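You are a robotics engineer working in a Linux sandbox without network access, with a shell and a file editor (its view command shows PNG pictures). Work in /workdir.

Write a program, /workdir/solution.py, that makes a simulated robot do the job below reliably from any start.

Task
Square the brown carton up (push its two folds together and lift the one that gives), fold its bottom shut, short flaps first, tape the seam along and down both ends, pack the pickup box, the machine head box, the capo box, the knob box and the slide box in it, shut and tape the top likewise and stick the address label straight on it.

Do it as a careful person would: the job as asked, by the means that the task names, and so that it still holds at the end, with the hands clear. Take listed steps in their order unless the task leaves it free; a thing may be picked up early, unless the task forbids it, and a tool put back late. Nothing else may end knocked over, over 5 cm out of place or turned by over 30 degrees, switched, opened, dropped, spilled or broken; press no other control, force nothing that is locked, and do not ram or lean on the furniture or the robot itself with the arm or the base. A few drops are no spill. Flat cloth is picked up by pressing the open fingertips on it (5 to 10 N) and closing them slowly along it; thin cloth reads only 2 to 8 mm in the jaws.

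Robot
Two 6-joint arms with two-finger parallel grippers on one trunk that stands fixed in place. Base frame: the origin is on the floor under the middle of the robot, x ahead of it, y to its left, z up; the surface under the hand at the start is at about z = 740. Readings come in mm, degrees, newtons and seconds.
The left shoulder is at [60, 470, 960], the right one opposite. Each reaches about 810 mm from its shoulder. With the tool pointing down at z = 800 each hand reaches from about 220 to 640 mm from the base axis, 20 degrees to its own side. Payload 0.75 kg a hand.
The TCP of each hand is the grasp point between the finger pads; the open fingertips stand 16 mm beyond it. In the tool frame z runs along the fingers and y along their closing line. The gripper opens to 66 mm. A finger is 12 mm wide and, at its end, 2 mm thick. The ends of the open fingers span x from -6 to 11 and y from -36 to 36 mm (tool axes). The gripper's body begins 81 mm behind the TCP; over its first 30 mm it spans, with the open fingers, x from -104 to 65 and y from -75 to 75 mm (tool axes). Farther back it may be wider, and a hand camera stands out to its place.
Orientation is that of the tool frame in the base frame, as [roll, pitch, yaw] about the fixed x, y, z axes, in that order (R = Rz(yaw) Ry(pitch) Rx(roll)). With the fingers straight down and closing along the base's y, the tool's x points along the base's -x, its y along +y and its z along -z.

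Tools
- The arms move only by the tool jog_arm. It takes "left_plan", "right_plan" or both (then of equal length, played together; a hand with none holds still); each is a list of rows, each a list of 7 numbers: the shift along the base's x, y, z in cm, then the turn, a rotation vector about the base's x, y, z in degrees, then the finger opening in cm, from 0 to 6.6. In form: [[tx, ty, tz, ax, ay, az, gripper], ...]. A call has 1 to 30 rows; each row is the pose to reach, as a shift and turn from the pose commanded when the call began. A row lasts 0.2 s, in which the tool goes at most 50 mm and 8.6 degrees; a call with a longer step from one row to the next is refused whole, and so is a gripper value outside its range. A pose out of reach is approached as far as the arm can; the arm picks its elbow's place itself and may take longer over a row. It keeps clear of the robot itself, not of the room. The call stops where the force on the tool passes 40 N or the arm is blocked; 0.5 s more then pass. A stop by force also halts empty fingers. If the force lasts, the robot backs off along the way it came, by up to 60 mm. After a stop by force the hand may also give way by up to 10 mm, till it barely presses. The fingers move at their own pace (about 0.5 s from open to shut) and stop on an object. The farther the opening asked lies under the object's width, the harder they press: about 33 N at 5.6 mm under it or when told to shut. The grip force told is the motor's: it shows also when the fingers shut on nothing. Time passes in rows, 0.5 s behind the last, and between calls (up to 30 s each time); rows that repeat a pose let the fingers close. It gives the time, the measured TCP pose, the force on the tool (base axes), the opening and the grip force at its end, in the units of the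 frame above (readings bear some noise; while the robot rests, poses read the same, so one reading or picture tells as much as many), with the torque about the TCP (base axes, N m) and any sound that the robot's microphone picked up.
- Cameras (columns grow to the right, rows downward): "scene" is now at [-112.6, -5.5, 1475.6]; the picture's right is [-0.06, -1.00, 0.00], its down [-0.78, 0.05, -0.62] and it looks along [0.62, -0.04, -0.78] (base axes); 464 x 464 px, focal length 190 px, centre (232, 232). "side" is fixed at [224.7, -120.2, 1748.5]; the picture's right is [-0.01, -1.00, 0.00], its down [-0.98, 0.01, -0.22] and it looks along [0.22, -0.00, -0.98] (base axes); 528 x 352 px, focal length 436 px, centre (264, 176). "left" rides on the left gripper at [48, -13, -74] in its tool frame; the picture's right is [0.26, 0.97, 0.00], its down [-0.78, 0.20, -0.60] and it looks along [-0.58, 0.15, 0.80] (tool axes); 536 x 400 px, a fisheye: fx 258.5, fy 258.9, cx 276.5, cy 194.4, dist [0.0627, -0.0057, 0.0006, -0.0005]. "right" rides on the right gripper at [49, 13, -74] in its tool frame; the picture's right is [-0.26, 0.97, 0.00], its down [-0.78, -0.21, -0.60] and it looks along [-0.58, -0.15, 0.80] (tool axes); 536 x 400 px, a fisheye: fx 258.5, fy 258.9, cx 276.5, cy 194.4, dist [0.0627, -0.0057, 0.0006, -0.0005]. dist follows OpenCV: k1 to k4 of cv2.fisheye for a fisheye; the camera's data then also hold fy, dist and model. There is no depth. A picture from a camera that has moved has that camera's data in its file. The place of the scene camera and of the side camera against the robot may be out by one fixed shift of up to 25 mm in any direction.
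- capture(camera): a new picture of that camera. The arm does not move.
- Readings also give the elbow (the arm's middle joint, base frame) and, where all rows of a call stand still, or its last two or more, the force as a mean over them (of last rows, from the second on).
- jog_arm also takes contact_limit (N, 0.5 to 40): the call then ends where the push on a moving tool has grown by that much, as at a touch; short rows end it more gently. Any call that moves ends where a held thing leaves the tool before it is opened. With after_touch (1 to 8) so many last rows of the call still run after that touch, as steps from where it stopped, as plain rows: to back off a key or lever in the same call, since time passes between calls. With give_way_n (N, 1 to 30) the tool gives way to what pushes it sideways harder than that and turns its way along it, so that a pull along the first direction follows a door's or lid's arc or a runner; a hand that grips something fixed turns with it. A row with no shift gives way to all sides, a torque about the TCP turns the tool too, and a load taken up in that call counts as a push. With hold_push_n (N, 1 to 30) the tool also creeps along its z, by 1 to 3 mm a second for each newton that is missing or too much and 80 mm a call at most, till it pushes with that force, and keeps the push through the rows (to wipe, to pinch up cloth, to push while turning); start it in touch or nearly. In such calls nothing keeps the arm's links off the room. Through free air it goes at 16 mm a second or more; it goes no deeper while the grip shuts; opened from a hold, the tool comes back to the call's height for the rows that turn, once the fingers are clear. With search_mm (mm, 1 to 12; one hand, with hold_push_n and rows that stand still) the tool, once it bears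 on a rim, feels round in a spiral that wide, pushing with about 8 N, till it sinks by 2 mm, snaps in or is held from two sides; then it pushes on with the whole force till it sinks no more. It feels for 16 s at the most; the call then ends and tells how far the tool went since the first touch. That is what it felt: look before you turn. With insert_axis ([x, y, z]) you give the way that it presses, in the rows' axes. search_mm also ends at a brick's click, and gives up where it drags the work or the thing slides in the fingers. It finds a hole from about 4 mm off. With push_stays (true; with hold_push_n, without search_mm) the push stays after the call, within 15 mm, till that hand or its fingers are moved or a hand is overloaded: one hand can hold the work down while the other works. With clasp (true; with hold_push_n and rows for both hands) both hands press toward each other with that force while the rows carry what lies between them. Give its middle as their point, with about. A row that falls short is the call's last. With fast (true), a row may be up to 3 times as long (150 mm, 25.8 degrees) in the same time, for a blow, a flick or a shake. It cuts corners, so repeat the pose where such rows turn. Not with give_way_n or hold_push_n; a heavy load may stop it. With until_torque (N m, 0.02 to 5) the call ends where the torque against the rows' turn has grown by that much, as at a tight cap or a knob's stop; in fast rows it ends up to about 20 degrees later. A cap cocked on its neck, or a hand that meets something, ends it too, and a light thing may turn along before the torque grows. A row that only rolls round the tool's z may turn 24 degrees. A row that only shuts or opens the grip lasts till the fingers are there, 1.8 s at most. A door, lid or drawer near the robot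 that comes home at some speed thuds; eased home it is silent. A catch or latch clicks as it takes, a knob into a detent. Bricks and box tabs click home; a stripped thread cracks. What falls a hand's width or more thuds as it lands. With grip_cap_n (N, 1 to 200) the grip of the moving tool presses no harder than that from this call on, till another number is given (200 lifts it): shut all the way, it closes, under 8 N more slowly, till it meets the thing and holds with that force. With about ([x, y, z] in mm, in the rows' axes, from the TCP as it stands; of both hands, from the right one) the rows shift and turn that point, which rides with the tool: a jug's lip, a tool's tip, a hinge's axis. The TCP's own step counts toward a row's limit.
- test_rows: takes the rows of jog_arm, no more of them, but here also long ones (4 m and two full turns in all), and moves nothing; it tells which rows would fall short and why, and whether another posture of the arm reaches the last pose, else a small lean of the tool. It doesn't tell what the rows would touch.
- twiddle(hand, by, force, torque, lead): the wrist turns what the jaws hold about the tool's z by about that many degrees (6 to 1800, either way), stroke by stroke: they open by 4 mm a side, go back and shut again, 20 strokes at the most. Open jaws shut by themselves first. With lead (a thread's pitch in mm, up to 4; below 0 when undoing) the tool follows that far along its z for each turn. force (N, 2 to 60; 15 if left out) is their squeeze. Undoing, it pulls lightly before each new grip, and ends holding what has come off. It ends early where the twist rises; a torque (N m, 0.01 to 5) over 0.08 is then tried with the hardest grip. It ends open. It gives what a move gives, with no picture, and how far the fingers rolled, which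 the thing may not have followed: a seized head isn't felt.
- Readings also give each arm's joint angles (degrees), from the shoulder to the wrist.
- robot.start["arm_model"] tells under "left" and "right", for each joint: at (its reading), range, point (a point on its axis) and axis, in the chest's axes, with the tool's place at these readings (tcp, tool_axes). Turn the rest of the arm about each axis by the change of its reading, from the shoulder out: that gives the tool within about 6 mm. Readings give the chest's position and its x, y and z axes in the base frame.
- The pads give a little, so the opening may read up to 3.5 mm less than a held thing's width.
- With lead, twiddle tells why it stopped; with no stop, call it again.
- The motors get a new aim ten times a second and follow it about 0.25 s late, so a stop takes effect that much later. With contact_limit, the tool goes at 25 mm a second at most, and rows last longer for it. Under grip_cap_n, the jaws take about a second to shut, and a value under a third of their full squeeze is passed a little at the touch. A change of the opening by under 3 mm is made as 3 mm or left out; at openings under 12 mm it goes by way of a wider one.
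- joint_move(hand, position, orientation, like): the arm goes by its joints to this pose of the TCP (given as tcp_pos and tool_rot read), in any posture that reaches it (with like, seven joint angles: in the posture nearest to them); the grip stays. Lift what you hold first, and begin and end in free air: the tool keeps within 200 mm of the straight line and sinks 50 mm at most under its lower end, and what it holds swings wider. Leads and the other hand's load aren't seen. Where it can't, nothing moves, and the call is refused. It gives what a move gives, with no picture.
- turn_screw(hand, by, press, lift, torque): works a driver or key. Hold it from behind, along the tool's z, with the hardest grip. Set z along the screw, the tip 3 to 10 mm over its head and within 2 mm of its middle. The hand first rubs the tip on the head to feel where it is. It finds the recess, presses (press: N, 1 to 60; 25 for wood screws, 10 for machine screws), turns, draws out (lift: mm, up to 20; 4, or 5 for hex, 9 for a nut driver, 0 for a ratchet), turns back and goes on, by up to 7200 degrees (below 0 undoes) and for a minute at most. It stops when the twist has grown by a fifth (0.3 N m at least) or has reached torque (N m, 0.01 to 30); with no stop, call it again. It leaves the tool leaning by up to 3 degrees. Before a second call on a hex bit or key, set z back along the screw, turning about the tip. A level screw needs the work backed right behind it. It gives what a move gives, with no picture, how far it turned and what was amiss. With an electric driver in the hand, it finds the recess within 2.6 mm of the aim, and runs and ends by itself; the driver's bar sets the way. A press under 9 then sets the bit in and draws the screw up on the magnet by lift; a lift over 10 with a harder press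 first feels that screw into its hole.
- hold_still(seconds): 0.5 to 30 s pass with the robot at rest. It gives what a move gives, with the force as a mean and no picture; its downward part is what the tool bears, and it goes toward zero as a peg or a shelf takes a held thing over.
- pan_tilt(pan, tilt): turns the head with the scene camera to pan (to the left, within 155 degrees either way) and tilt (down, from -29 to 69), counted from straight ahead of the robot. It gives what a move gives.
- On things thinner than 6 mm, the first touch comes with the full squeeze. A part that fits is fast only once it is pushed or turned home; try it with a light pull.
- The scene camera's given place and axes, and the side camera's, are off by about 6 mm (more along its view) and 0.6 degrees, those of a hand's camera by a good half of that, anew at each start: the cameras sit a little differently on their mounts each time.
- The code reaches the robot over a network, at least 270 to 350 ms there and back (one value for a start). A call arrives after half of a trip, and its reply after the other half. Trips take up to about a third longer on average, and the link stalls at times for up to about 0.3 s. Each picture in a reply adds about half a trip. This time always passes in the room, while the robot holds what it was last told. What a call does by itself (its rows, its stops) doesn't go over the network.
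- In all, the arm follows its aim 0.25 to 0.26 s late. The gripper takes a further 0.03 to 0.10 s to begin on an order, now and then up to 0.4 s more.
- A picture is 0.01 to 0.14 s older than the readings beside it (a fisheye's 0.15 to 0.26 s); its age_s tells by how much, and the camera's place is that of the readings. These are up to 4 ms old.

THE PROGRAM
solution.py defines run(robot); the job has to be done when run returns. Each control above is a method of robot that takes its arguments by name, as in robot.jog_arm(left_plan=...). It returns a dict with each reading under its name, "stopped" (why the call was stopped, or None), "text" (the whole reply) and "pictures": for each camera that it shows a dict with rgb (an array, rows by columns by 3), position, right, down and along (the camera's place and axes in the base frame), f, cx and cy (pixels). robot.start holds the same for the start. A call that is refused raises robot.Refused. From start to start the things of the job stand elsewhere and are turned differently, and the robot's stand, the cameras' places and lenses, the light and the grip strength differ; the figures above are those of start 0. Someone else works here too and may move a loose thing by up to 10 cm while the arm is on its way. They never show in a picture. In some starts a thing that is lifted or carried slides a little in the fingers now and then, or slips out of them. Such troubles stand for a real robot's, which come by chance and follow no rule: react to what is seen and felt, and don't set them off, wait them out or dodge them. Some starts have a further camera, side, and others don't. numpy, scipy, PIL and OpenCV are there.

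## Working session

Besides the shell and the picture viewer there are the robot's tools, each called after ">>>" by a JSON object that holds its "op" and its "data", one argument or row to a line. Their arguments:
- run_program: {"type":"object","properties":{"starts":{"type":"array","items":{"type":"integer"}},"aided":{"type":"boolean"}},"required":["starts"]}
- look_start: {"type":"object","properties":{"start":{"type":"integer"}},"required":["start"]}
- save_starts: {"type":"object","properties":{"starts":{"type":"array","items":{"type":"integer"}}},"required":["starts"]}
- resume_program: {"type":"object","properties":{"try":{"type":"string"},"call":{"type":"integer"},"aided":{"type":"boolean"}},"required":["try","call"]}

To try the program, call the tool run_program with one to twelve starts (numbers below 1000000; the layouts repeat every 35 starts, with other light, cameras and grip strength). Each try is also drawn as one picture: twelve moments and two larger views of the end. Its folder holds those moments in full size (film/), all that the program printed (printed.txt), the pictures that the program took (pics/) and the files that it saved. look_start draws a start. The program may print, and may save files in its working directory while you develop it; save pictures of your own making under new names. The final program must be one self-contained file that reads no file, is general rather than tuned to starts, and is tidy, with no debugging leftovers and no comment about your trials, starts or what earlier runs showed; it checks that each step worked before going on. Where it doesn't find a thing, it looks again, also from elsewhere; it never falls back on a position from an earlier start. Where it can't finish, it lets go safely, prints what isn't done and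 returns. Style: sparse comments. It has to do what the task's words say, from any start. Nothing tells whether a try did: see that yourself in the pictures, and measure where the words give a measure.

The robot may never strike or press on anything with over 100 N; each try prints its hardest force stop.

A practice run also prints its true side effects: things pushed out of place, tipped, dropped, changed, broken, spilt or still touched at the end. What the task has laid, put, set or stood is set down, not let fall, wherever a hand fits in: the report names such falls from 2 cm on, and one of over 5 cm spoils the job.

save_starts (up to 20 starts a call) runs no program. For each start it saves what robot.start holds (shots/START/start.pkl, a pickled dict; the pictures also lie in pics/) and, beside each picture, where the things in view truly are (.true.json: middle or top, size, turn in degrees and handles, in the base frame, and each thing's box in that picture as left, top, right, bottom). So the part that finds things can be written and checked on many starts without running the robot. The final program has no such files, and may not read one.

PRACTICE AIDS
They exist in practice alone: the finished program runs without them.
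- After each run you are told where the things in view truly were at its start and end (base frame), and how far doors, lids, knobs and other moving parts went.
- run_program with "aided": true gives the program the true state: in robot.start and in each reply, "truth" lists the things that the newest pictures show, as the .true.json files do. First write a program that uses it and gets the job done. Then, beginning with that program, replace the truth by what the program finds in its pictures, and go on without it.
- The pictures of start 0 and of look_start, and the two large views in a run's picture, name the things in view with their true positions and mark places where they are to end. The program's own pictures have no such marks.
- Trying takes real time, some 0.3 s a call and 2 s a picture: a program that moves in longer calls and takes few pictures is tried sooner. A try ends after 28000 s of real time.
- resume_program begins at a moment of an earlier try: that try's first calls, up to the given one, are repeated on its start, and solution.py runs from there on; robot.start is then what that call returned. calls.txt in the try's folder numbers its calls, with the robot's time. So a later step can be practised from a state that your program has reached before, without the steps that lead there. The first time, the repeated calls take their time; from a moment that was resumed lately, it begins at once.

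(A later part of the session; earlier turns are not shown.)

```bash
cd /workdir; ls; ls dev; wc -l dev/*.py; ls runs | tail -20; cat dev/mk.sh; cat /tmp/ed.py; cat /tmp/f
```

```text
__pycache__
dev
pics
runs
shots
solution.py
start0
v
aid.py
base.py
cam.py
cart.py
ck.py
clasp.py
col.py
core.py
d.sh
da.sh
dbg.py
dry.py
eyes.py
f1.py
f2.py
f3.py
f4.py
feas.py
first.py
flap.py
gp.py
gunlib.py
gunpos.py
guns.pkl
head.py
job.py
kin.py
l.sh
lay.py
lib0.py
main.py
mk.sh
mont.py
off.py
old
ortho.py
p.sh
pic.py
pics.sh
plans.py
q.sh
rp.py
sight.py
stub.py
t1.py
t2.py
t3.py
t4.py
t5.py
t6.py
things.py
tidy.py
tl.sh
v1.py
v2.py
v3.py
v4.py
v5.py
v6.py
v7.py
v8.py
v9.py
x1.py
x2.py
x3.py
   115 dev/aid.py
   593 dev/base.py
    24 dev/cam.py
    15 dev/cart.py
     8 dev/ck.py
    22 dev/clasp.py
    35 dev/col.py
   534 dev/core.py
    10 dev/dbg.py
    49 dev/dry.py
   483 dev/eyes.py
    24 dev/f1.py
     6 dev/f2.py
     8 dev/f3.py
    17 dev/f4.py
    19 dev/feas.py
     1 dev/first.py
    52 dev/flap.py
     8 dev/gp.py
    15 dev/gunlib.py
    15 dev/gunpos.py
     4 dev/head.py
   837 dev/job.py
    32 dev/kin.py
    30 dev/lay.py
    48 dev/lib0.py
    13 dev/main.py
    18 dev/mont.py
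    12 dev/off.py
    17 dev/ortho.py
    18 dev/pic.py
   274 dev/plans.py
    47 dev/rp.py
   160 dev/sight.py
    52 dev/stub.py
     4 dev/t1.py
     4 dev/t2.py
    12 dev/t3.py
    12 dev/t4.py
     5 dev/t5.py
    29 dev/t6.py
    93 dev/things.py
    15 dev/tidy.py
    10 dev/v1.py
    48 dev/v2.py
    17 dev/v3.py
    21 dev/v4.py
    14 dev/v5.py
    12 dev/v6.py
    21 dev/v7.py
     6 dev/v8.py
    10 dev/v9.py
    14 dev/x1.py
    18 dev/x2.py
     1 dev/x3.py
  3981 total
075_start26
075_start3
076_start22
077_start22
078_start22
079_start22
080_start22
081_start22
082_start0
082_start13
082_start2
082_start26
082_start3
082_start4
082_start6
082_start8
083_start3
084_start13
085_start13
086_start2
#!/bin/bash
# mk.sh [-c ckpt.pkl,ckpt.pkl] [-l last | -l +count] files...
cd /workdir/dev; CK=None; LAST=99
if [ "$1" = "-c" ]; then CK="["; for f in ${2//,/ }; do CK="$CK'$(base64 -w0 /workdir/$f)',"; python3 -c "import pickle;print('$f: resume at call',pickle.load(open('/workdir/$f','rb')))"; done; CK="$CK]"; shift; shift; fi
if [ "$1" = "-l" ]; then LAST=$2; shift; shift; fi
(cat core.py aid.py; echo "CKPT=$CK; LAST='$LAST'"; cat things.py sight.py eyes.py plans.py job.py "$@") > ../solution.py; python3 -m py_compile ../solution.py; cp ../solution.py /tmp/dry/
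import sys
def sub(f,a,b,n=1):
    s=open('/workdir/dev/'+f).read()
    if s.count(a)<1: print('MISSING',f,a[:60]); return
    if s.count(a)>n: print('MANY',f,s.count(a),a[:60]); return
    open('/workdir/dev/'+f,'w').write(s.replace(a,b))
def between(f,a,z,b):
    s=open('/workdir/dev/'+f).read(); i=s.index(a); j=s.index(z,i+len(a)) if z else len(s)
    open('/workdir/dev/'+f,'w').write(s[:i]+b+s[j:])
#!/bin/bash
grep -vE "see (pickup|machine|capo|knob|slide)|begin aim|alt|in the way" | cut -c1-${1:-215} | sed -E 's/ (btf|ltf|ftf|rtf|rbf|fbf|bbf|lbf)=-?0(\.[01])?\b//g; s/  +/ /g; s/ 740\. ?\]/]/; s/ tilt0//'
```

```bash
cd /workdir; cat dev/job.py
```

```text
# ---------------------------------------------------------------- the job

GUN_BALLS = np.array([(*ROLL, 62), (*ROLLER, 30), (90, -30, 0, 35), (-130, -18, 0, 20)], float)
ON_SIDE = Pose((0, HIGH / 2 - 64, WIDE + 2))
STACKS = (("machine head box", "capo box", "knob box"), ("pickup box", "slide box"))


class Job:
    awkward = False

    def __init__(self, robot):
        self.rig = Rig(robot)
        self.left, self.right = self.rig.arms
        self.room, self.eyes = self.rig.room, Eyes(self.rig)
        self.hold = self.first_hold = self.gun_home = self.sticker = self.work = self.lying = self.flat = None
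        self.packed, self.claims = {}, {}

    @property
    def carton(self):
        return self.eyes.carton

    def steps(self):
        return [("find the things", self.eyes.survey), ("make room", self.make_room), ("square the carton up", self.square),
                ("stand it bottom up", self.upend), ("fold the bottom shut", self.fold_shut), ("tape the bottom", self.tape),
                ("turn it on its side", self.turn_on_side), ("stand it upright", self.upend), ("spread the flaps", self.spread),
                ("pack the boxes", self.pack), ("fold the top shut", self.fold_shut), ("tape the top", self.tape),
                ("stick the label on", self.label)]

    def do(self, step):
        self.retry(lambda _: step() or True, 3, "a move keeps failing")

    def let_go(self):
        """Set down what the hands hold, and take them away."""
        failures = (Trouble, self.rig.robot.Refused)
        with suppress(*failures):
            self.retry(self.return_gun, 2, "the tape gun isn't put back")
        for arm in self.rig.arms:
            with suppress(*failures):
                if arm.load:
                    self.rig.move({arm: arm.aim - EZ * (arm.aim.p[2] - TABLE - 15)}, step=5, contact_limit=10)
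            arm.bear()
            self.rig.fingers(arm, max(30, min(66, arm.width + 20)))
        with suppress(*failures):
            self.draw_back()
            self.eyes.stand_back()

    # -- small means

    def retry(self, action, times, failure):
        """Repeat an action till it tells that its aim is reached."""
        for attempt in range(times):
            try:
                if action(attempt):
                    return
            except Mishap as mishap:
                print("trying again:", mishap)
                log('MISHAP', mishap)
                self.awkward = isinstance(mishap, Awkward)
                self.draw_back()
        raise Trouble(failure)

    def draw_back(self):
        for arm in self.rig.arms:
            back, up = -arm.aim.R[:, 2] * 35, EZ * 65
            for shifts in ((back, back + up), (back + up,), (up,), (back,)):
                way = [arm.aim + shift for shift in shifts]
                if arm.aim.p[2] < 1020 and arm.follow(dense([arm.aim, *way])):
                    with suppress(Mishap):
                        self.rig.move({arm: way}, step=12)
                    break

    def together(self, ways, **options):
        """Both hands through their legs at once, whatever the legs' lengths."""
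        count = max(map(len, ways.values()))
        self.rig.move({arm: [way[min(k, len(way) - 1)] for k in range(count)] for arm, way in ways.items()}, **options)

    def feel(self, poses, push):
        """Go down from some poses till each hand bears with some force on what lies there. Gives the further shifts."""
        idle, shifts = {arm: arm.force[2] for arm in poses}, {arm: np.zeros(3) for arm in poses}
        for _ in range(4 if DRY else 8):
            lacking = {arm: push - (arm.force[2] - idle[arm]) for arm in poses if arm.force[2] - idle[arm] < push - 2}
            if not lacking:
                break
            for arm in lacking:
                shifts[arm] = shifts[arm] - EZ * np.clip(lacking[arm] / 2.5, 2, 4)
            self.rig.move({arm: poses[arm] + shifts[arm] for arm in lacking})
        return shifts

    def bear_on(self, arm, deepest, push):
        """Go on toward a pose in steps, till the hand bears down with some force."""
        for pose in dense([arm.aim, deepest], 4)[1:]:
            if arm.force[2] < push:
                self.rig.move({arm: pose})

    def heard(self):
        return re.findall(r"rip|snap", " ".join(self.rig.sounds))

    # -- the small boxes

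    def outline(self, pose, size, ends=0.0, sides=0.0):
        """Points all over a box's top, with margins."""
        return pose @ np.array([(x * (size[0] / 2 + ends), y * (size[1] / 2 + sides), size[2] / 2 - 8)
                                for x in np.linspace(-1, 1, 5) for y in np.linspace(-1, 1, 4)])

    def spots(self, name, centre, claimed=False):
        """Free places for a box on the table, the nearest to a point first."""
        size, free = self.eyes.sizes[name], self.eyes.free & ~np.asarray(claimed)
        blocks = [block for other, block in self.room.items() if other not in ("table", "stand", name)]
        fingers = [(box, V(36, self.eyes.sizes[other][1] + 44, 80)) for other, box in self.eyes.boxes.items() if other != name]
        gaps, clear = gauge(blocks), gauge(blocks + fingers)
        grid = GRID[::3, ::3][ndimage.binary_erosion(free, iterations=5)[::3, ::3]] + EZ * (TABLE + size[2] / 2)
        grid = grid[(clear(dots(grid)) > size[1] / 2) & (grid[:, 0] < 620)]
        for point in sorted(grid, key=lambda p: np.linalg.norm(p[:2] - centre)):
            for spot in (place(*point, yaw) for yaw in range(0, 360, 30)):
                outline = self.outline(spot, size, 6, 6)
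                if (charted(free, outline[None]).all() and clear(dots(outline)).min() > 3
                        and gaps(dots(self.outline(spot, size, -20, 20))).min() > 3):
                    yield spot

    def reachable(self, arm, tool, name, limit=28, ignore=(), height=85):
        return bool(arm.postures(tool)) and self.rig.rate(arm, [tool + EZ * height, tool], ("table", name, *ignore))[0] < limit

    def pickable(self, name, arm, box=None, limit=28, packing=False):
        """The holds by which an arm can take a box, those with room for the fingers first."""
        box, size = box or self.eyes.boxes[name], self.eyes.sizes[name]
        gaps = self.room.gauge(("table", name))
        rooms = [(gaps(finger_balls(box @ hold, min(66, size[1] + 24))).min(), hold) for hold in box_holds(size, packing)]
        for room, hold in sorted(rooms, key=lambda pair: pair[0] < 3):
            if room > -4 and self.reachable(arm, box @ hold, name, limit):
                yield hold

    def pick(self, name, arm, hold):
        """Grip a box. False where it lies otherwise than was thought."""
        size, box, rig = self.eyes.sizes[name], self.eyes.boxes[name], self.rig
        rig.begin(arm, [[[box @ hold + EZ * 85, box @ hold]]], min(66, size[1] + 24), ("table", name))
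        for height, slack in ((32, 25), (0, 7)):
            rig.settle(arm)
            seen = self.eyes.look_at_box(name, arm)
            if seen is None or max(seen.gap(box)) > slack or np.any(self.eyes.sizes[name] != size):
                self.draw_back()
                return False
            box = seen
            rig.move({arm: box @ hold + EZ * height}, step=16 if height else 8)
        if DRY: globals()["HELD"] = size[1]
        if not size[1] - 7 < rig.fingers(arm, 0) < size[1] + 6:
            rig.fingers(arm, 66)
            raise Mishap(f"the {name} isn't gripped")
        note(self, 'gripped ' + name, arm)
        del self.room[name]
        middle = hold.inv() @ (V(-1, 0, 1)[:, None] * EX * (size[0] - size[1]) / 2)
        arm.bear(0.1, np.column_stack([middle, [size[1] * 0.65] * 3]))
        return True

    def set_down(self, name, arm, hold, goal, ignore=()):
        rig, tool = self.rig, goal() @ hold
        above = 968 - tool.p[2] if ignore else 70
        rig.begin(arm, [[[tool + EZ * above, tool + EZ * 20]]], None, ("table", *BOXES, *ignore))
        rig.settle(arm)
        hold = self.eyes.box_in_hand(name, arm, hold)
        tool = goal(arm) @ hold
        rig.move({arm: [tool + EZ * above, tool + EZ * 22]}, step=12)
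        rig.settle(arm)
        note(self, 'over', arm)
        rig.move({arm: tool - EZ * 2}, step=5)
        note(self, 'down', arm)
        if arm.now.p[2] > tool.p[2] + 14:
            raise Mishap(f"the {name} doesn't go down")
        self.eyes.put_box(name, arm.now @ hold.inv())
        arm.bear()
        rig.fingers(arm, min(66, self.eyes.sizes[name][1] + 16))
        with suppress(Mishap):
            rig.move({arm: tool + EZ * above}, step=15)

    def carry(self, name, arm, hold, goal, ignore=()):
        """Take a box and set it down where goal() tells, or else back where it was. Tells whether it got there."""
        if not self.pick(name, arm, hold):
            return False
        size, origin = self.eyes.sizes[name], self.eyes.boxes[name]
        for attempt in range(5):
            try:
                self.rig.move({arm: arm.aim + EZ * max(0, (845 if attempt == 0 else 968) - arm.aim.p[2])}, step=16)
                self.set_down(name, arm, hold, *((goal, ignore) if attempt < 3 else (lambda *_: origin,)))
                return attempt < 3
            except Mishap as mishap:
                print("trying again:", mishap)
                log('CARRY', mishap, arm.width)
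                if self.rig.fingers(arm, 0) < size[1] - 9:
                    arm.bear()
                    self.eyes.put_box(name, arm.now @ hold.inv())
                    raise Mishap(f"the {name} has slipped out") from None
        raise Trouble(f"the {name} can't be set down")

    def relocate(self, name, centre, claimed=False, suits=None):
        """Move a box to a free place on the table with whichever arm can."""
        suits = suits or (lambda spot: any(self.pickable(name, self.left, spot, 16)))
        for arm in self.rig.arms:
            holds = list(islice(self.pickable(name, arm), 6))
            for spot in islice(self.spots(name, centre, claimed), 400) if holds else ():
                hold = next((hold for hold in holds if self.reachable(arm, spot @ hold, name, 22)), None)
                if hold and suits(spot):
                    log('relocate', name, arm.name, self.eyes.boxes[name].p, spot.p, spot.yaw)
                    self.eyes.stand_back(self.rig.other(arm))
                    self.carry(name, arm, hold, lambda *_: spot)
                    return True
        return False

    def rake(self, name):
        """Draw a box nearer that neither hand can take, clear of the other boxes if that can be done."""
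        box, size, rig, ignore = self.eyes.boxes[name], self.eyes.sizes[name], self.rig, ("table", name)
        for shoved, swerve, hook, arm in product(((), BOXES), (0, 30, -30, 55, -55), (True, False), rig.arms):
            out = Rz(swerve) @ unit((box.p - arm.shoulder) * V(1, 1, 0))
            ahead = self.outline(box - out * 55, size)
            if self.room.gauge((*ignore, *shoved))(dots(ahead)).min() < 0 or not charted(self.eyes.top, ahead[None] - EX * 25).all():
                continue
            plan = rig.choose(arm, rake_plans(arm, box, size, hook, out), ignore)[1]
            if plan:
                log('rake', name, arm.name, swerve, hook, len(shoved))
                self.eyes.stand_back(rig.other(arm))
                rig.begin(arm, [plan], 66, ignore)
                seen = self.eyes.look_at_box(name, arm)
                if seen and seen.gap(box)[0] < 12:
                    near, down, pull, leave = rig.begin(arm, rake_plans(arm, seen, size, hook, out), 0, ignore)
                    rig.move({arm: near[1]})
                    rig.settle(arm)
                    rig.move({arm: down[0] + EZ * (0 if hook else 12)}, step=6)
                    deeper = np.zeros(3) if hook else self.feel({arm: arm.aim}, 9)[arm] + EZ * 12
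                    note(self, 'raking', arm)
                    rig.move({arm: [pull[0] + deeper] + leave}, step=6)
                    self.eyes.put_box(name, seen - out * 48)
                return True
        return False

    def clear(self, views=None):
        """Bring the boxes off the parts of the table that are claimed, and within the left hand's reach."""
        claimed = np.any(list(self.claims.values()), axis=0)
        covered = lambda name: charted(claimed, self.outline(self.eyes.boxes[name], self.eyes.sizes[name])[None]).sum()

        def step(attempt):
            self.eyes.look_at_boxes(None if attempt else views)
            far = [name for name in self.eyes.boxes if "flat" in self.claims and not any(self.pickable(name, self.left))]
            names = sorted((name for name in self.eyes.boxes if covered(name) or name in far), key=covered)
            log('in the way', names, [(n, self.eyes.boxes[n].p, round(self.eyes.boxes[n].yaw)) for n in far])
            return not (any(self.relocate(name, V(380, 260), claimed) for name in names)
                        or any(self.relocate(name, V(300, 20)) for name in far)
                        or any(self.rake(name) for name in far))
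        self.retry(step, 24, "the boxes are in the carton's way")

    # -- making room

    def site(self, name, spots, sweep, tasks):
        """Claim the best of some places for a stage of the work. The places come as (cost, pose);
        sweep(pose) gives the points that the carton passes, tasks(pose) what the arms are to do."""
        ignore = ("table", "carton", *BOXES)
        gaps, best = self.room.gauge(ignore + ("stand",)), (np.inf, None, None)
        for cost, spot in sorted(spots, key=lambda pair: pair[0]):
            if cost >= best[0]:
                break
            shapes = [dots(sweep(spot))]
            gap = gaps(shapes[0]).min()
            cost += max(0, 30 - gap) + 5 * max(0, 14 - gap)
            for arm, plans in tasks(spot):
                if cost < best[0]:
                    more, _, path = self.rig.choose(arm, plans, ignore)
                    cost += more
                    shapes += [np.vstack([arm.balls(q) for q in path])] if path else []
            best = min(best, (cost, spot, shapes), key=lambda b: b[0])
        if best[1] is None:
            raise Trouble("there is no room to work on the carton")
        log('site', name, round(best[0]), best[1].p, round(best[1].yaw), round(gaps(best[2][0]).min()))
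        ring = np.array([Rz(a) @ EX for a in range(0, 360, 30)])
        low = [balls[balls[:, 2] - balls[:, 3] < TABLE + 52] for balls in best[2]]
        self.claims[name] = np.any([patch((balls[:, None, :3] + ring * (balls[:, None, 3:] + 20)).reshape(-1, 3))
                                    for balls in low if len(balls)], axis=0)
        return best[1]

    def lay_out(self):
        """Choose where the carton is to stand, to lie on its side and to be opened."""
        left, right, now = self.left, self.right, self.carton.frame

        def standing(spot):
            low, high = spot + EZ * UPRIGHT, spot + EZ * BOTTOM_UP
            yield from ((left, short_flap_plans(rim)) for rim in (low, high))
< truncated lines 285-521 >
... {arm: rig.begin(arm, spread_plans(arm, carton.frame, max(angle, -4)), 0, ("carton",))
                    for arm, angle in zip(rig.arms, carton.flaps[:1:-1])}
            rig.settle(*rig.arms)
            for k in range(3):
                rig.move({arm: legs[arm][k] for arm in legs}, step=8)
                note(self, f'spread{k}', *rig.arms)
            self.eyes.expect(flaps=(0, 0, -18, -18))
        self.retry(step, 5, "the flaps don't stay open")

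    def fold_shut(self):
        def step(_):
            carton = self.find_carton()
            if carton.flaps[2:].min() > 40:
                return True
            if carton.flaps[2] < 30:
                self.fold_short_and_near()
            self.fold_far()
        self.retry(step, 6, "the flaps don't stay folded")

    def fold_short_and_near(self):
        rig, left, right, carton = self.rig, self.left, self.right, self.carton
        first = rig.begin(left, short_flap_plans(carton.frame), 66, ("carton",))
        second = rig.begin(right, wedge_plans(carton.frame), 66, ("carton",))
        rig.settle(left, right)
        if carton.flaps[0] > 25:
            rig.move({left: [first[1][1] + EZ * 50] + first[1][2:]}, step=8)
            rig.move({right: second[0][1:] + second[1]}, step=8)
        else:
            rig.move({left: first[0][1:] + first[1], right: second[0][1:] + second[1]}, step=8)
        note(self, 'short flaps', left, right)
        rig.move({right: second[2]}, step=5)
        note(self, 'wedge', left, right)
        rig.move({left: first[2]}, step=12)
        self.eyes.expect(flaps=(90, 90, *carton.flaps[2:]))
        rig.begin(left, near_flap_plans(carton.frame, carton.flaps[2]), 66, ("carton",))
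        carton = self.eyes.look_at_carton()
        if carton.flaps[:2].min() < 72:
            raise Mishap("a short flap has sprung up")

    def fold_far(self):
        rig, left, right = self.rig, self.left, self.right
        near, fold, leave = rig.begin(left, near_flap_plans(self.carton.frame, self.carton.flaps[2]), 66, ("carton",))
        rig.move({left: near[1:] + fold}, step=8)
        note(self, 'near flap', left, right)
        rig.move({right: right.aim + V(0, 0, max(0, self.carton.frame.p[2] + 112 - right.aim.p[2]))}, step=12)
        self.eyes.expect(flaps=(90, 90, 90, self.carton.flaps[3]))
        carton = self.eyes.look_at_carton()
        near, fold, back = rig.begin(right, far_flap_plans(carton.frame, carton.flaps[3]), 0, ("carton",))
        rig.move({right: near[1:] + fold}, step=6)
        note(self, 'far flap', left, right)
        rig.move({right: back}, step=12)
        rig.move({left: leave}, step=8)
        self.eyes.expect(flaps=(90, 90, 50, 50))

    # -- taping

    def fetch_gun(self):
        rig, arm, gun = self.rig, self.right, self.eyes.look_at_gun()
        plans = inside(gun.inv(), [rig.begin(arm, gun_plans(gun), 55, ("gun", "table"))])
        for slack in (25, 7):
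            rig.settle(arm)
            if max(self.eyes.look_at_gun().gap(gun)) > slack:
                raise Mishap("the tape gun has moved")
            gun = self.eyes.gun
            near, grip, lift = inside(gun, plans)[0]
            rig.move({arm: near[1] if slack > 10 else grip}, step=10)
        if not 15 < rig.fingers(arm, 0) < 45 and not DRY:
            rig.fingers(arm, 55)
            raise Mishap("the tape gun isn't gripped")
        note(self, 'gun gripped', arm)
        del self.room["gun"], self.room["gun handle"]
        gun = gun.turned(EZ * (heading(grip[0].R[:, 2]) - gun.yaw), arm.now.p)
        self.first_hold, self.gun_home = gun.inv() @ arm.now, self.gun_home or gun
        self.carry_gun(self.first_hold)
        rig.move({arm: lift}, step=10, swing=4)
        note(self, 'hoisted', arm)

    def carry_gun(self, hold):
        """Take note of how the gun lies in the hand. False where it has turned far from how it was gripped."""
        self.hold = hold
        self.right.bear(0.5, np.column_stack([hold.inv() @ GUN_BALLS[:, :3], GUN_BALLS[:, 3]]))
        return hold.gap(self.first_hold)[1] < 16

    def has_gun(self):
        if self.hold and self.right.width < 10 and not DRY:
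            self.eyes.put_gun(place(*(self.right.now @ self.hold.inv()).p[:2], self.gun_home.p[2], self.gun_home.yaw))
            self.right.bear()
            self.hold = None
            self.eyes.stand_back()
        return self.hold is not None

    def return_gun(self, _=0):
        rig, arm = self.rig, self.right
        if self.gun_home is None:
            return True
        if not self.has_gun():
            self.fetch_gun()

        def plans():
            # A gun that hangs askew turns back in the fingers as the table takes it.
            last = self.hold if self.carry_gun(self.hold) else self.first_hold
            return [[[pose @ self.hold.toward(last, k / 5) for k, pose in enumerate(way[::-1])]] for way in hoists(self.gun_home)]
        rig.begin(arm, plans(), None, ("table",))
        self.hold = self.eyes.gun_in_hand(arm, self.hold)
        down, = rig.begin(arm, plans(), None, ("table",))
        rig.settle(arm)
        rig.move({arm: down[1:]}, step=10, swing=4)
        rig.move({arm: down[-1] - EZ * 7}, step=4)
        note(self, 'gun down', arm)
        arm.bear()
        self.eyes.put_gun(self.gun_home)
        self.hold = self.gun_home = None
        rig.fingers(arm, 55)
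        with suppress(Mishap):
            rig.move({arm: arm.aim + EZ * 63})
        return True

    def tape(self):
        def step(attempt):
            if attempt:
                self.fold_shut()
            try:
                self.retry(self.start_tape, 4, "the tape doesn't take")
                self.run_tape()
            except Trouble as trouble:
                print("trying again:", trouble)
                log('MISHAP', trouble)
                self.draw_back()
            self.retry(self.return_gun, 4, "the tape gun isn't put back")
            self.eyes.stand_back()
            along, down_ends = self.eyes.seam_taped()
            if along and not down_ends and attempt >= 2:
                print("not made sure: the tape down the ends")
            return along and (down_ends or attempt >= 2)
        self.retry(step, 5, "the seam isn't taped")

    def tape_way(self):
        plans = tape_plans(self.carton.frame, self.hold)
        for k, plan in enumerate(plans):
            if self.rig.rate(self.right, sum(plan, []), ("carton",), lenient=True)[0] < 60:
                log('tape way', k, round(self.rig.rate(self.right, sum(plan, []), ("carton",), lenient=True)[0]))
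                return plan
        return plans[-1]

    def start_tape(self, attempt):
        """With the flaps held down, press the tape's end on the carton's wall and draw it up to the rim."""
        rig, left, right, eyes = self.rig, self.left, self.right, self.eyes
        if not self.has_gun():
            self.fetch_gun()
        for _ in range(3):
            rig.begin(right, [self.tape_way()], None, ("carton",))
            views, hold = eyes.see(), self.hold
            if not self.carry_gun(eyes.gun_in_hand(right, hold, views)) and attempt != 2:
                self.return_gun()
                raise Mishap("the tape gun has turned in the fingers")
            if max(hold.gap(self.hold)) < 4:
                break
        eyes.look_at_carton(views)
        near, press, _ = rig.begin(left, span_plans(self.carton.frame), 66, ("carton",))
        rig.settle(left)
        rig.move({left: near[1:] + press}, step=8)
        note(self, 'span', left)
        eyes.expect(flaps=(90, 90, 90, 90))
        if eyes.look_at_carton().flaps[2:].min() < 75:
            raise Mishap("the long flaps aren't pressed down")
        near, start = self.tape_way()[:2]
        rig.move({right: near[:2]}, step=15)
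        rig.settle(right)
        rig.sounds.clear()
        for harder in (0, 8):
            rig.move({right: near[2:] + [pose - self.carton.frame.R[:, 0] * harder for pose in start]}, step=4)
            note(self, 'tape', right, roller=True)
            if "rip" in self.heard() or DRY:
                return True
        rig.move({right: near[1]}, step=8)
        raise Mishap("no tape comes off the roll")

    def run_tape(self):
        """Once the tape sticks, the gun has to go on to where it cuts it."""
        rig, left, right = self.rig, self.left, self.right

        def roll(poses, step):
            for pose in poses:
                with suppress(Mishap):
                    rig.move({right: pose}, step=step, swing=step / 2)
                note(self, 'tape', right, roller=True)
        first, *rest = self.tape_way()[2:]
        roll(first, 5)
        try:
            rig.move({left: left.aim + EZ * 70}, step=8)
            ahead = np.vstack([right.balls(q) for q in (right.follow(dense(sum(rest, [right.aim]))) or [right.q])[::3]])
            rig.begin(left, steady_plans(self.carton.frame), 22, ("carton",), ahead)
            self.eyes.look_at_carton()
            _, touch, (firm,), _ = rig.begin(left, steady_plans(self.carton.frame), 22, ("carton",), ahead)
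            rig.move({left: touch}, step=6)
            self.bear_on(left, firm, 12)
            note(self, 'steady', left)
        except Mishap as mishap:
            print("going on with the carton not held:", mishap)
            self.eyes.stand_back(left)
        second, wall, off = self.tape_way()[3:]
        roll(second, 5)
        for harder in (0, 7, 14):
            down = [pose + self.carton.frame.R[:, 0] * harder for pose in wall]
            roll(down[1::-1] if harder else down[:1], 5)
            rig.sounds.clear()
            roll(down[1:], 5)
            if "rip" in self.heard() or DRY:
                break
        roll(off, 8)
        rig.move({left: left.aim + EZ * 78}, step=10)
        self.eyes.stand_back(left)

    # -- packing

    def pack(self):
        self.claims.clear()
        for name in BOXES:
            self.retry(lambda _: self.pack_box(name), 8, f"the {name} isn't packed")

    def pack_box(self, name):
        eyes, arm = self.eyes, self.right
        eyes.look_at_boxes()
        size, side = eyes.sizes[name], int(name in STACKS[1])
        floor = sum(eyes.sizes[other][2] for other in STACKS[side] if other in self.packed)

        def goal(watcher=None, hold=None):
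            if watcher:
                eyes.look_at_carton()
            return self.carton.frame @ place((2 * side - 1) * (40 + min(16, size[0] / 2 - 18)), 0,
                                             6 - HIGH + floor + size[2] / 2, end + 180 * (1 - side))

        for hold in self.pickable(name, arm, packing=True):
            end = 0 if hold.p[0] < 0 else 180
            if self.reachable(arm, goal() @ hold, name, ignore=("carton",), height=180):
                self.eyes.stand_back(self.left)
                if self.carry(name, arm, hold, goal, ("carton",)):
                    self.packed[name] = eyes.boxes.pop(name)
                    del self.room[name]
                    return True
                return False
        # The left hand brings it, or else a box that is in the way, to where the right hand can take it.
        centre = V(295, 5)
        others = sorted(set(eyes.boxes) - {name}, key=lambda other: np.linalg.norm(eyes.boxes[other].p[:2] - centre))
        hand_over = lambda limit: self.relocate(
            name, centre, suits=lambda spot: spot.p[1] < 90 and any(self.pickable(name, arm, spot, limit, True)))
        if not (hand_over(12) or any(self.relocate(other, V(380, 300)) for other in others
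                                     if np.linalg.norm(eyes.boxes[other].p[:2] - centre) < 140)
                or hand_over(24) or self.rake(name)):
            raise Trouble(f"the {name} is out of reach")

    # -- the label

    def label(self):
        self.retry(self.peel, 5, "the label isn't taken")
        self.retry(self.lay, 3, "the label isn't laid on")
        self.retry(self.smooth, 3, "the label isn't pressed down")

    def plan_label(self, label):
        """Which hand is to take the label and how, and where the carton must stand for that."""
        rig, ways = self.rig, []
        for cost, work in sorted(around(self.work, (0, 35), (0, -45, -75), (0, -15)), key=lambda pair: pair[0]):
            self.room["carton"] = Carton(work + EZ * UPRIGHT, True, 90, [90] * 4, True).block()
            for arm in rig.arms:
                spot = label_spot(work + EZ * UPRIGHT, arm)
                base = cost - 3 * arm.side + rig.choose(rig.other(arm), dab_plans(spot, (52, -50)), ("carton",))[0]
                ways += [(base + hold.gap(label_holds()[0])[0] + rig.choose(arm, [peel_plan(label, hold)], ("feeder",))[0]
                          + rig.choose(arm, [lay_plan(spot, hold)], ("carton",))[0], work, arm, hold) for hold in label_holds()]
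            if min(way[0] for way in ways) < cost + 40:
                break
        self.eyes.expect()
        return min(ways, key=lambda way: way[0])[1:]

    def peel(self, attempt):
        rig, eyes = self.rig, self.eyes
        self.work, *self.sticker = self.plan_label(eyes.look_at_label())
        arm, hold = self.sticker
        self.find_carton()
        label = eyes.look_at_label()
        rig.begin(arm, [peel_plan(label, hold)], 30, ("feeder",))
        rig.settle(arm)
        near, pinch, peel = rig.begin(arm, [peel_plan(eyes.look_at_label(), hold)], 30, ("feeder",))
        rig.move({arm: near[1]}, step=10)
        rig.settle(arm)
        rig.move({arm: pinch[0] + eyes.label.R[:, 0] * 2 * attempt}, step=8)
        rig.fingers(arm, 0)
        rig.move({arm: peel}, step=6)
        return not eyes.label_on_feeder()

    def lay(self, _):
        rig, (arm, hold) = self.rig, self.sticker
        other = rig.other(arm)
        rig.begin(arm, [lay_plan(label_spot(self.carton.frame, arm), hold)], None, ("carton",))
        self.eyes.look_at_carton()
        near, lay, leave = lay_plan(label_spot(self.carton.frame, arm), hold)
        rig.move({arm: near[1]})
        rig.settle(arm)
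        rig.move({arm: lay}, step=6)
        note(self, 'laid', arm)
        near, dabs, _ = rig.begin(other, dab_plans(label_spot(self.carton.frame, arm), (46, 30, 14, 0)), 0, ("carton",))
        rig.move({other: near[1]})
        rig.settle(other)
        rig.move({other: dabs}, step=7)
        rig.fingers(arm, 14)
        rig.move({arm: leave}, step=5)
        rig.move({other: other.aim + EZ * 25})
        return True

    def smooth(self, attempt):
        rig, arm = self.rig, self.sticker[0]
        other = rig.other(arm)
        self.eyes.stand_back(*[arm, other][:attempt + 1])
        self.eyes.look_at_carton()
        near, dabs, leave = rig.begin(other, dab_plans(label_spot(self.carton.frame, arm), (-7, -17, -28, -39, -50, 7, 22, 38, 52)), 0, ("carton",))
        rig.move({other: near[1:] + dabs + leave}, step=7)
        self.eyes.stand_back()
        return self.eyes.label_on_carton(label_spot(self.carton.frame, arm))
```

```bash
cd /workdir; sed -n 283,525p dev/job.py
```

```text
            low, high = spot + EZ * UPRIGHT, spot + EZ * BOTTOM_UP
            yield from ((left, short_flap_plans(rim)) for rim in (low, high))
            yield from ((left, near_flap_plans(low, -18)), (left, span_plans(low)), (left, steady_plans(low)))
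            yield from ((right, far_flap_plans(low, -18)), (right, wedge_plans(low)))
            yield from ((arm, spread_plans(arm, low, 0)) for arm in (left, right))
        self.work = self.site("standing", around(WORK, (0, -12), (0, -15, -30), (0, -5)),
                              lambda spot: Carton(spot + EZ * UPRIGHT, True, 90, (0, 0, -30, -30), True).sweep([spot, spot]), standing)

        shut = Carton(self.work + EZ * BOTTOM_UP, True, 90, [90] * 4)
        upright, turning = self.work + EZ * UPRIGHT, lambda spot: (shut.frame - EZ * 64, spot @ ON_SIDE, 90)
        self.lying = self.site(
            "lying", around(place(452, -170, TABLE, -66), (0, -15, -30), (0, -15, -30, -45, -60), (0, 7, 14)),
            lambda spot: np.vstack([shut.sweep(clasp_way(*turning(spot))),
                                    Carton(spot, floored=True).sweep(swing_way(Carton(spot, floored=True), upright))]),
            lambda spot: [(arm, clasp_plans(arm, *turning(spot))) for arm in (left, right)]
            + [(right, swing_plans(Carton(spot, floored=True), upright))])

        corners = cuboid((408, 264, 0))[0] + EX * WIDE
        moved = lambda spot: np.linalg.norm(spot @ corners - now @ corners, axis=1).mean()
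        spots = [place(x, y, TABLE, yaw) for x in range(350, 451, 20) for y in range(-310, 21, 15)
                 for yaw in {np.clip(now.yaw, -100, -76), -104, -96, -88, -76}]
        self.flat = self.site(
            "flat", [(0, now)] + [(4 + moved(spot) / 12, spot) for spot in spots],
            lambda spot: np.vstack([self.carton.sweep([now, spot], spot is not now),
                                    Carton(spot).sweep(swing_way(Carton(spot), shut.frame))]),
            lambda spot: [(left, stop_plans(spot)), (right, prise_plans(spot, 44)), (left, crease_plans(spot)),
                          (right, swing_plans(Carton(spot, skew=86), shut.frame))])

    def make_room(self):
        self.eyes.look_at_carton()
        self.lay_out()
        self.clear()

        def step(attempt):
            now = self.find_carton().frame
            gap, twist = now.gap(self.flat)
            if gap < 12 + 3 * attempt and twist < 5 + attempt:
                return True
            self.drag(now, self.flat, twist > 4 + attempt)
        self.retry(step, 7, "the flat carton doesn't slide")

    def drag(self, start, goal, turning):
        rig, ignore = self.rig, ("table", "carton")
        goal = start.toward(goal, min(1, 35 / max(start.gap(goal)[1], 1)))
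        plans = {self.left: drag_plans(self.left, start, goal, (-70, -105)), self.right: drag_plans(self.right, start, goal, (190, 150))}
        if not turning or any(rig.choose(arm, plans[arm], ignore)[1] is None for arm in plans):
            middle = V(WIDE, 0, 0)
            goal = start + (goal @ middle - start @ middle)
            plans = {self.right: drag_plans(self.right, start, goal, [WIDE])}
        legs = {arm: rig.begin(arm, plans[arm], 40, ignore) for arm in plans}
        rig.move({arm: legs[arm][0] for arm in legs}, step=15)
        deeper = self.feel({arm: legs[arm][0][-1] for arm in legs}, 11)
        note(self, 'drag1', *legs)
        rig.move({arm: [pose + deeper[arm] for pose in legs[arm][1]] for arm in legs}, step=8)
        note(self, 'drag2', *legs)
        rig.move({arm: legs[arm][2] for arm in legs}, step=12)
        self.eyes.expect(frame=goal)

    # -- squaring up

    def square(self):
        def step(attempt):
            skew = self.find_carton().skew
            if skew > 82 - max(0, attempt - 1):
                return True
            stop = self.set_stop()
            if skew < 22:
                self.prise(stop, attempt)
            self.crease(stop)
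        self.retry(step, 9, "the carton doesn't square up")

    def approach(self, arm, plans, grip):
        """Go to the start of some plans, look at the carton from there and correct the start."""
        self.rig.begin(arm, plans(self.carton), grip, ("table", "carton"))
        self.rig.settle(arm)
        return self.rig.begin(arm, plans(self.eyes.look_at_carton()), grip, ("table", "carton"))

    def skim(self, arm, near, down, ahead, height):
        """Fingers that are pressed along the table jam, so they feel for it and then go at a height over it."""
        self.rig.move({arm: near}, step=12)
        self.rig.settle(arm)
        self.rig.move({arm: down}, step=4)
        clear = EZ * (np.clip(arm.now.p[2] - down.p[2], 0, 11) + height)
        note(self, 'felt', arm)
        self.rig.move({arm: [down + clear, ahead + clear]}, step=4)
        return clear

    def set_stop(self):
        near, (down, ahead), (upright,), leave = self.approach(self.left, lambda tube: stop_plans(tube.frame), 0)
        ahead = ahead if self.carton.skew < 22 else upright
        self.skim(self.left, near[1], down, ahead, 3)
        self.rig.move({self.left: ahead}, step=4)
        note(self, 'stop', self.left)
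        return upright, leave

    def prise(self, stop, attempt):
        rig, left, right = self.rig, self.left, self.right
        near, touch, lift, swing, leave = self.approach(right, lambda tube: prise_plans(tube.frame, 44 + 4 * min(attempt, 3)), 66)
        self.skim(right, near[1], *touch, (-2.5, -4.5, -1)[attempt % 3])
        note(self, 'touch', left, right)
        rig.move({right: lift}, step=4)
        note(self, 'lifted', left, right)
        if (right.now.p - right.aim.p) @ self.carton.frame.R[:, 0] > 30:
            rig.move({right: lift[::-1] + [near[1]]}, step=10)
            raise Mishap("the fold doesn't lift")
        self.together({left: [stop[0]], right: swing}, step=8)
        note(self, 'swung', left, right)
        self.eyes.expect(skew=30)
        rig.move({right: leave + [leave[-1] + EZ * 40]}, step=10)

    def crease(self, stop):
        rig, left, right = self.rig, self.left, self.right
        near, cradle, (firm,), leave = self.approach(right, lambda tube: cradle_plans(tube.frame, tube.skew), 45)
        if self.carton.skew < 20:
            raise Mishap("the carton has fallen flat")
        rig.move({right: near[1]}, step=12)
        rig.settle(right)
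        rig.move({right: cradle}, step=6)
        note(self, 'arc', left, right)
        self.bear_on(right, firm, 19)
        note(self, 'cradled', left, right)
        rig.move({left: stop[1]}, step=10)
        self.eyes.expect(skew=90)
        near, fold, back = self.approach(left, lambda tube: crease_plans(tube.frame), 0)
        if abs(self.carton.skew - 90) < 12:
            self.bear_on(right, firm + self.carton.frame.R[:, 0] * np.clip(2.5 * (self.carton.skew - 91), -10, 10), 27)
            note(self, 'firm', right)
            rig.move({left: near + fold}, step=8)
            note(self, 'creased', left, right)
            rig.move({left: back}, step=12)
            self.eyes.expect(skew=85, flaps=(48, 0, 0, 0))
        rig.move({right: leave}, step=5)

    # -- turning it

    def swings(self, carton, goal):
        """Plans to carry the carton by a flap that keep it clear of what stands near, if there are any."""
        gaps = self.room.gauge(("table", "stand", "carton"))

        def cost(swerve):
            gap = gaps(dots(carton.sweep(swing_way(carton, goal, swerve), 2))).min()
            return np.linalg.norm(swerve) / 6 + 2 * max(0, 20 - gap)
        swerves = sorted(map(np.array, product((0, -30), (0, -35, -70, 35), (0, 20))), key=cost)
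        for limit, swerve in product((40, np.inf), swerves):
            plans = swing_plans(carton, goal, swerve)
            if self.rig.choose(self.right, plans, ("carton",), lenient=True)[0] < limit:
                log('swerve', swerve, round(cost(swerve)))
                return plans
        return None

    def swing(self, carton, goal):
        """Carry the carton by a flap till it is as a goal has it. False where the arm can't."""
        rig, arm, plans = self.rig, self.right, self.swings(carton, goal.rim)
        if not plans:
            return False
        back, (pinch,), carry, (down,), leave = rig.begin(arm, plans, 34, ("carton",))
        rig.settle(arm)
        rig.move({arm: pinch}, step=10)
        if not 0.5 < rig.fingers(arm, 0) < 7 and not DRY:
            rig.fingers(arm, 34)
            rig.move({arm: back})
            raise Mishap("the flap isn't gripped")
        arm.bear(0.1)
        try:
            rig.move({arm: carry}, step=10, swing=4)
            note(self, 'upended', arm)
            rig.move({arm: down - EZ * 2}, step=4)
        finally:
            arm.bear()
            rig.fingers(arm, 34)
            self.eyes.expect(**vars(goal))
        rig.move({arm: leave}, step=12)
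        return True

    def upend(self):
        def step(_):
            carton = self.find_carton()
            if carton.standing:
                self.claims.pop("lying" if carton.floored else "flat", None)
                return True
            rim = self.work + EZ * (UPRIGHT if carton.floored else BOTTOM_UP)
            if not self.swing(carton, carton.but(frame=rim, standing=True)):
                raise Awkward("the right arm can't stand the carton up from there")
        self.retry(step, 6, "the carton isn't stood on end")

    def clasp(self, start, end, quarter=0):
        rig = self.rig
        legs = {arm: rig.begin(arm, clasp_plans(arm, start, end, quarter), 0, ("carton",)) for arm in rig.arms}
        rig.move({arm: legs[arm][0][1] for arm in legs})
        rig.settle(*rig.arms)
        for k, size in ((1, 6), (2, 10), (3, 4)):
            rig.move({arm: legs[arm][k] for arm in legs}, step=size, swing=4)
            note(self, f'clasp{k}', *rig.arms)
        rig.move({arm: arm.now for arm in legs}, step=4)
        note(self, 'eased', *rig.arms)
        rig.move({arm: [pose + (arm.aim.p - legs[arm][3][0].p) for pose in legs[arm][4]] for arm in legs}, step=8)
        note(self, 'let go', *rig.arms)

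    def find_carton(self):
        """Look at the carton, and set it back if it has got away from where the hands can work on it."""
        for _ in range(3):
            self.eyes.stand_back()
            views = self.eyes.see()
            carton = self.eyes.look_at_carton(views)
            if self.claims:
                self.clear(views)
            goal = self.work + EZ * (carton.frame.p[2] - TABLE) if carton.standing else self.lying if carton.floored else self.flat
            slack = (8, 3) if self.awkward else (30, 9) if carton.standing else (np.inf, np.inf)
            self.awkward = False
            if np.all(np.less(carton.frame.gap(goal), slack)):
                break
            limp = not carton.floored and carton.flaps[:2].min() < 70
            if carton.skew < 65 and not carton.standing:
                self.drag(carton.frame, goal, carton.frame.gap(goal)[1] > 4)
            elif not (limp and self.swing(carton, carton.but(frame=goal))):
                middle = EZ * (-45 if carton.standing else WIDE)
                self.clasp(carton.frame + middle, goal + middle)
                self.eyes.expect(frame=goal)
        return carton

    def turn_on_side(self):
        def step(_):
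            carton = self.find_carton()
            if not carton.standing:
                return True
            self.clasp(carton.frame - EZ * 64, self.lying @ ON_SIDE, 90)
            self.eyes.expect(frame=self.lying, standing=False, flaps=(0, 0, 0, 0), floored=True)
        self.retry(step, 6, "the carton isn't turned over")

    # -- flaps

    def spread(self):
        rig = self.rig

        def step(_):
            carton = self.find_carton()
            if carton.flaps[2:].max() < -8:
                return True
            legs = {arm: rig.begin(arm, spread_plans(arm, carton.frame, max(angle, -4)), 0, ("carton",))
                    for arm, angle in zip(rig.arms, carton.flaps[:1:-1])}
            rig.settle(*rig.arms)
            for k in range(3):
                rig.move({arm: legs[arm][k] for arm in legs}, step=8)
```

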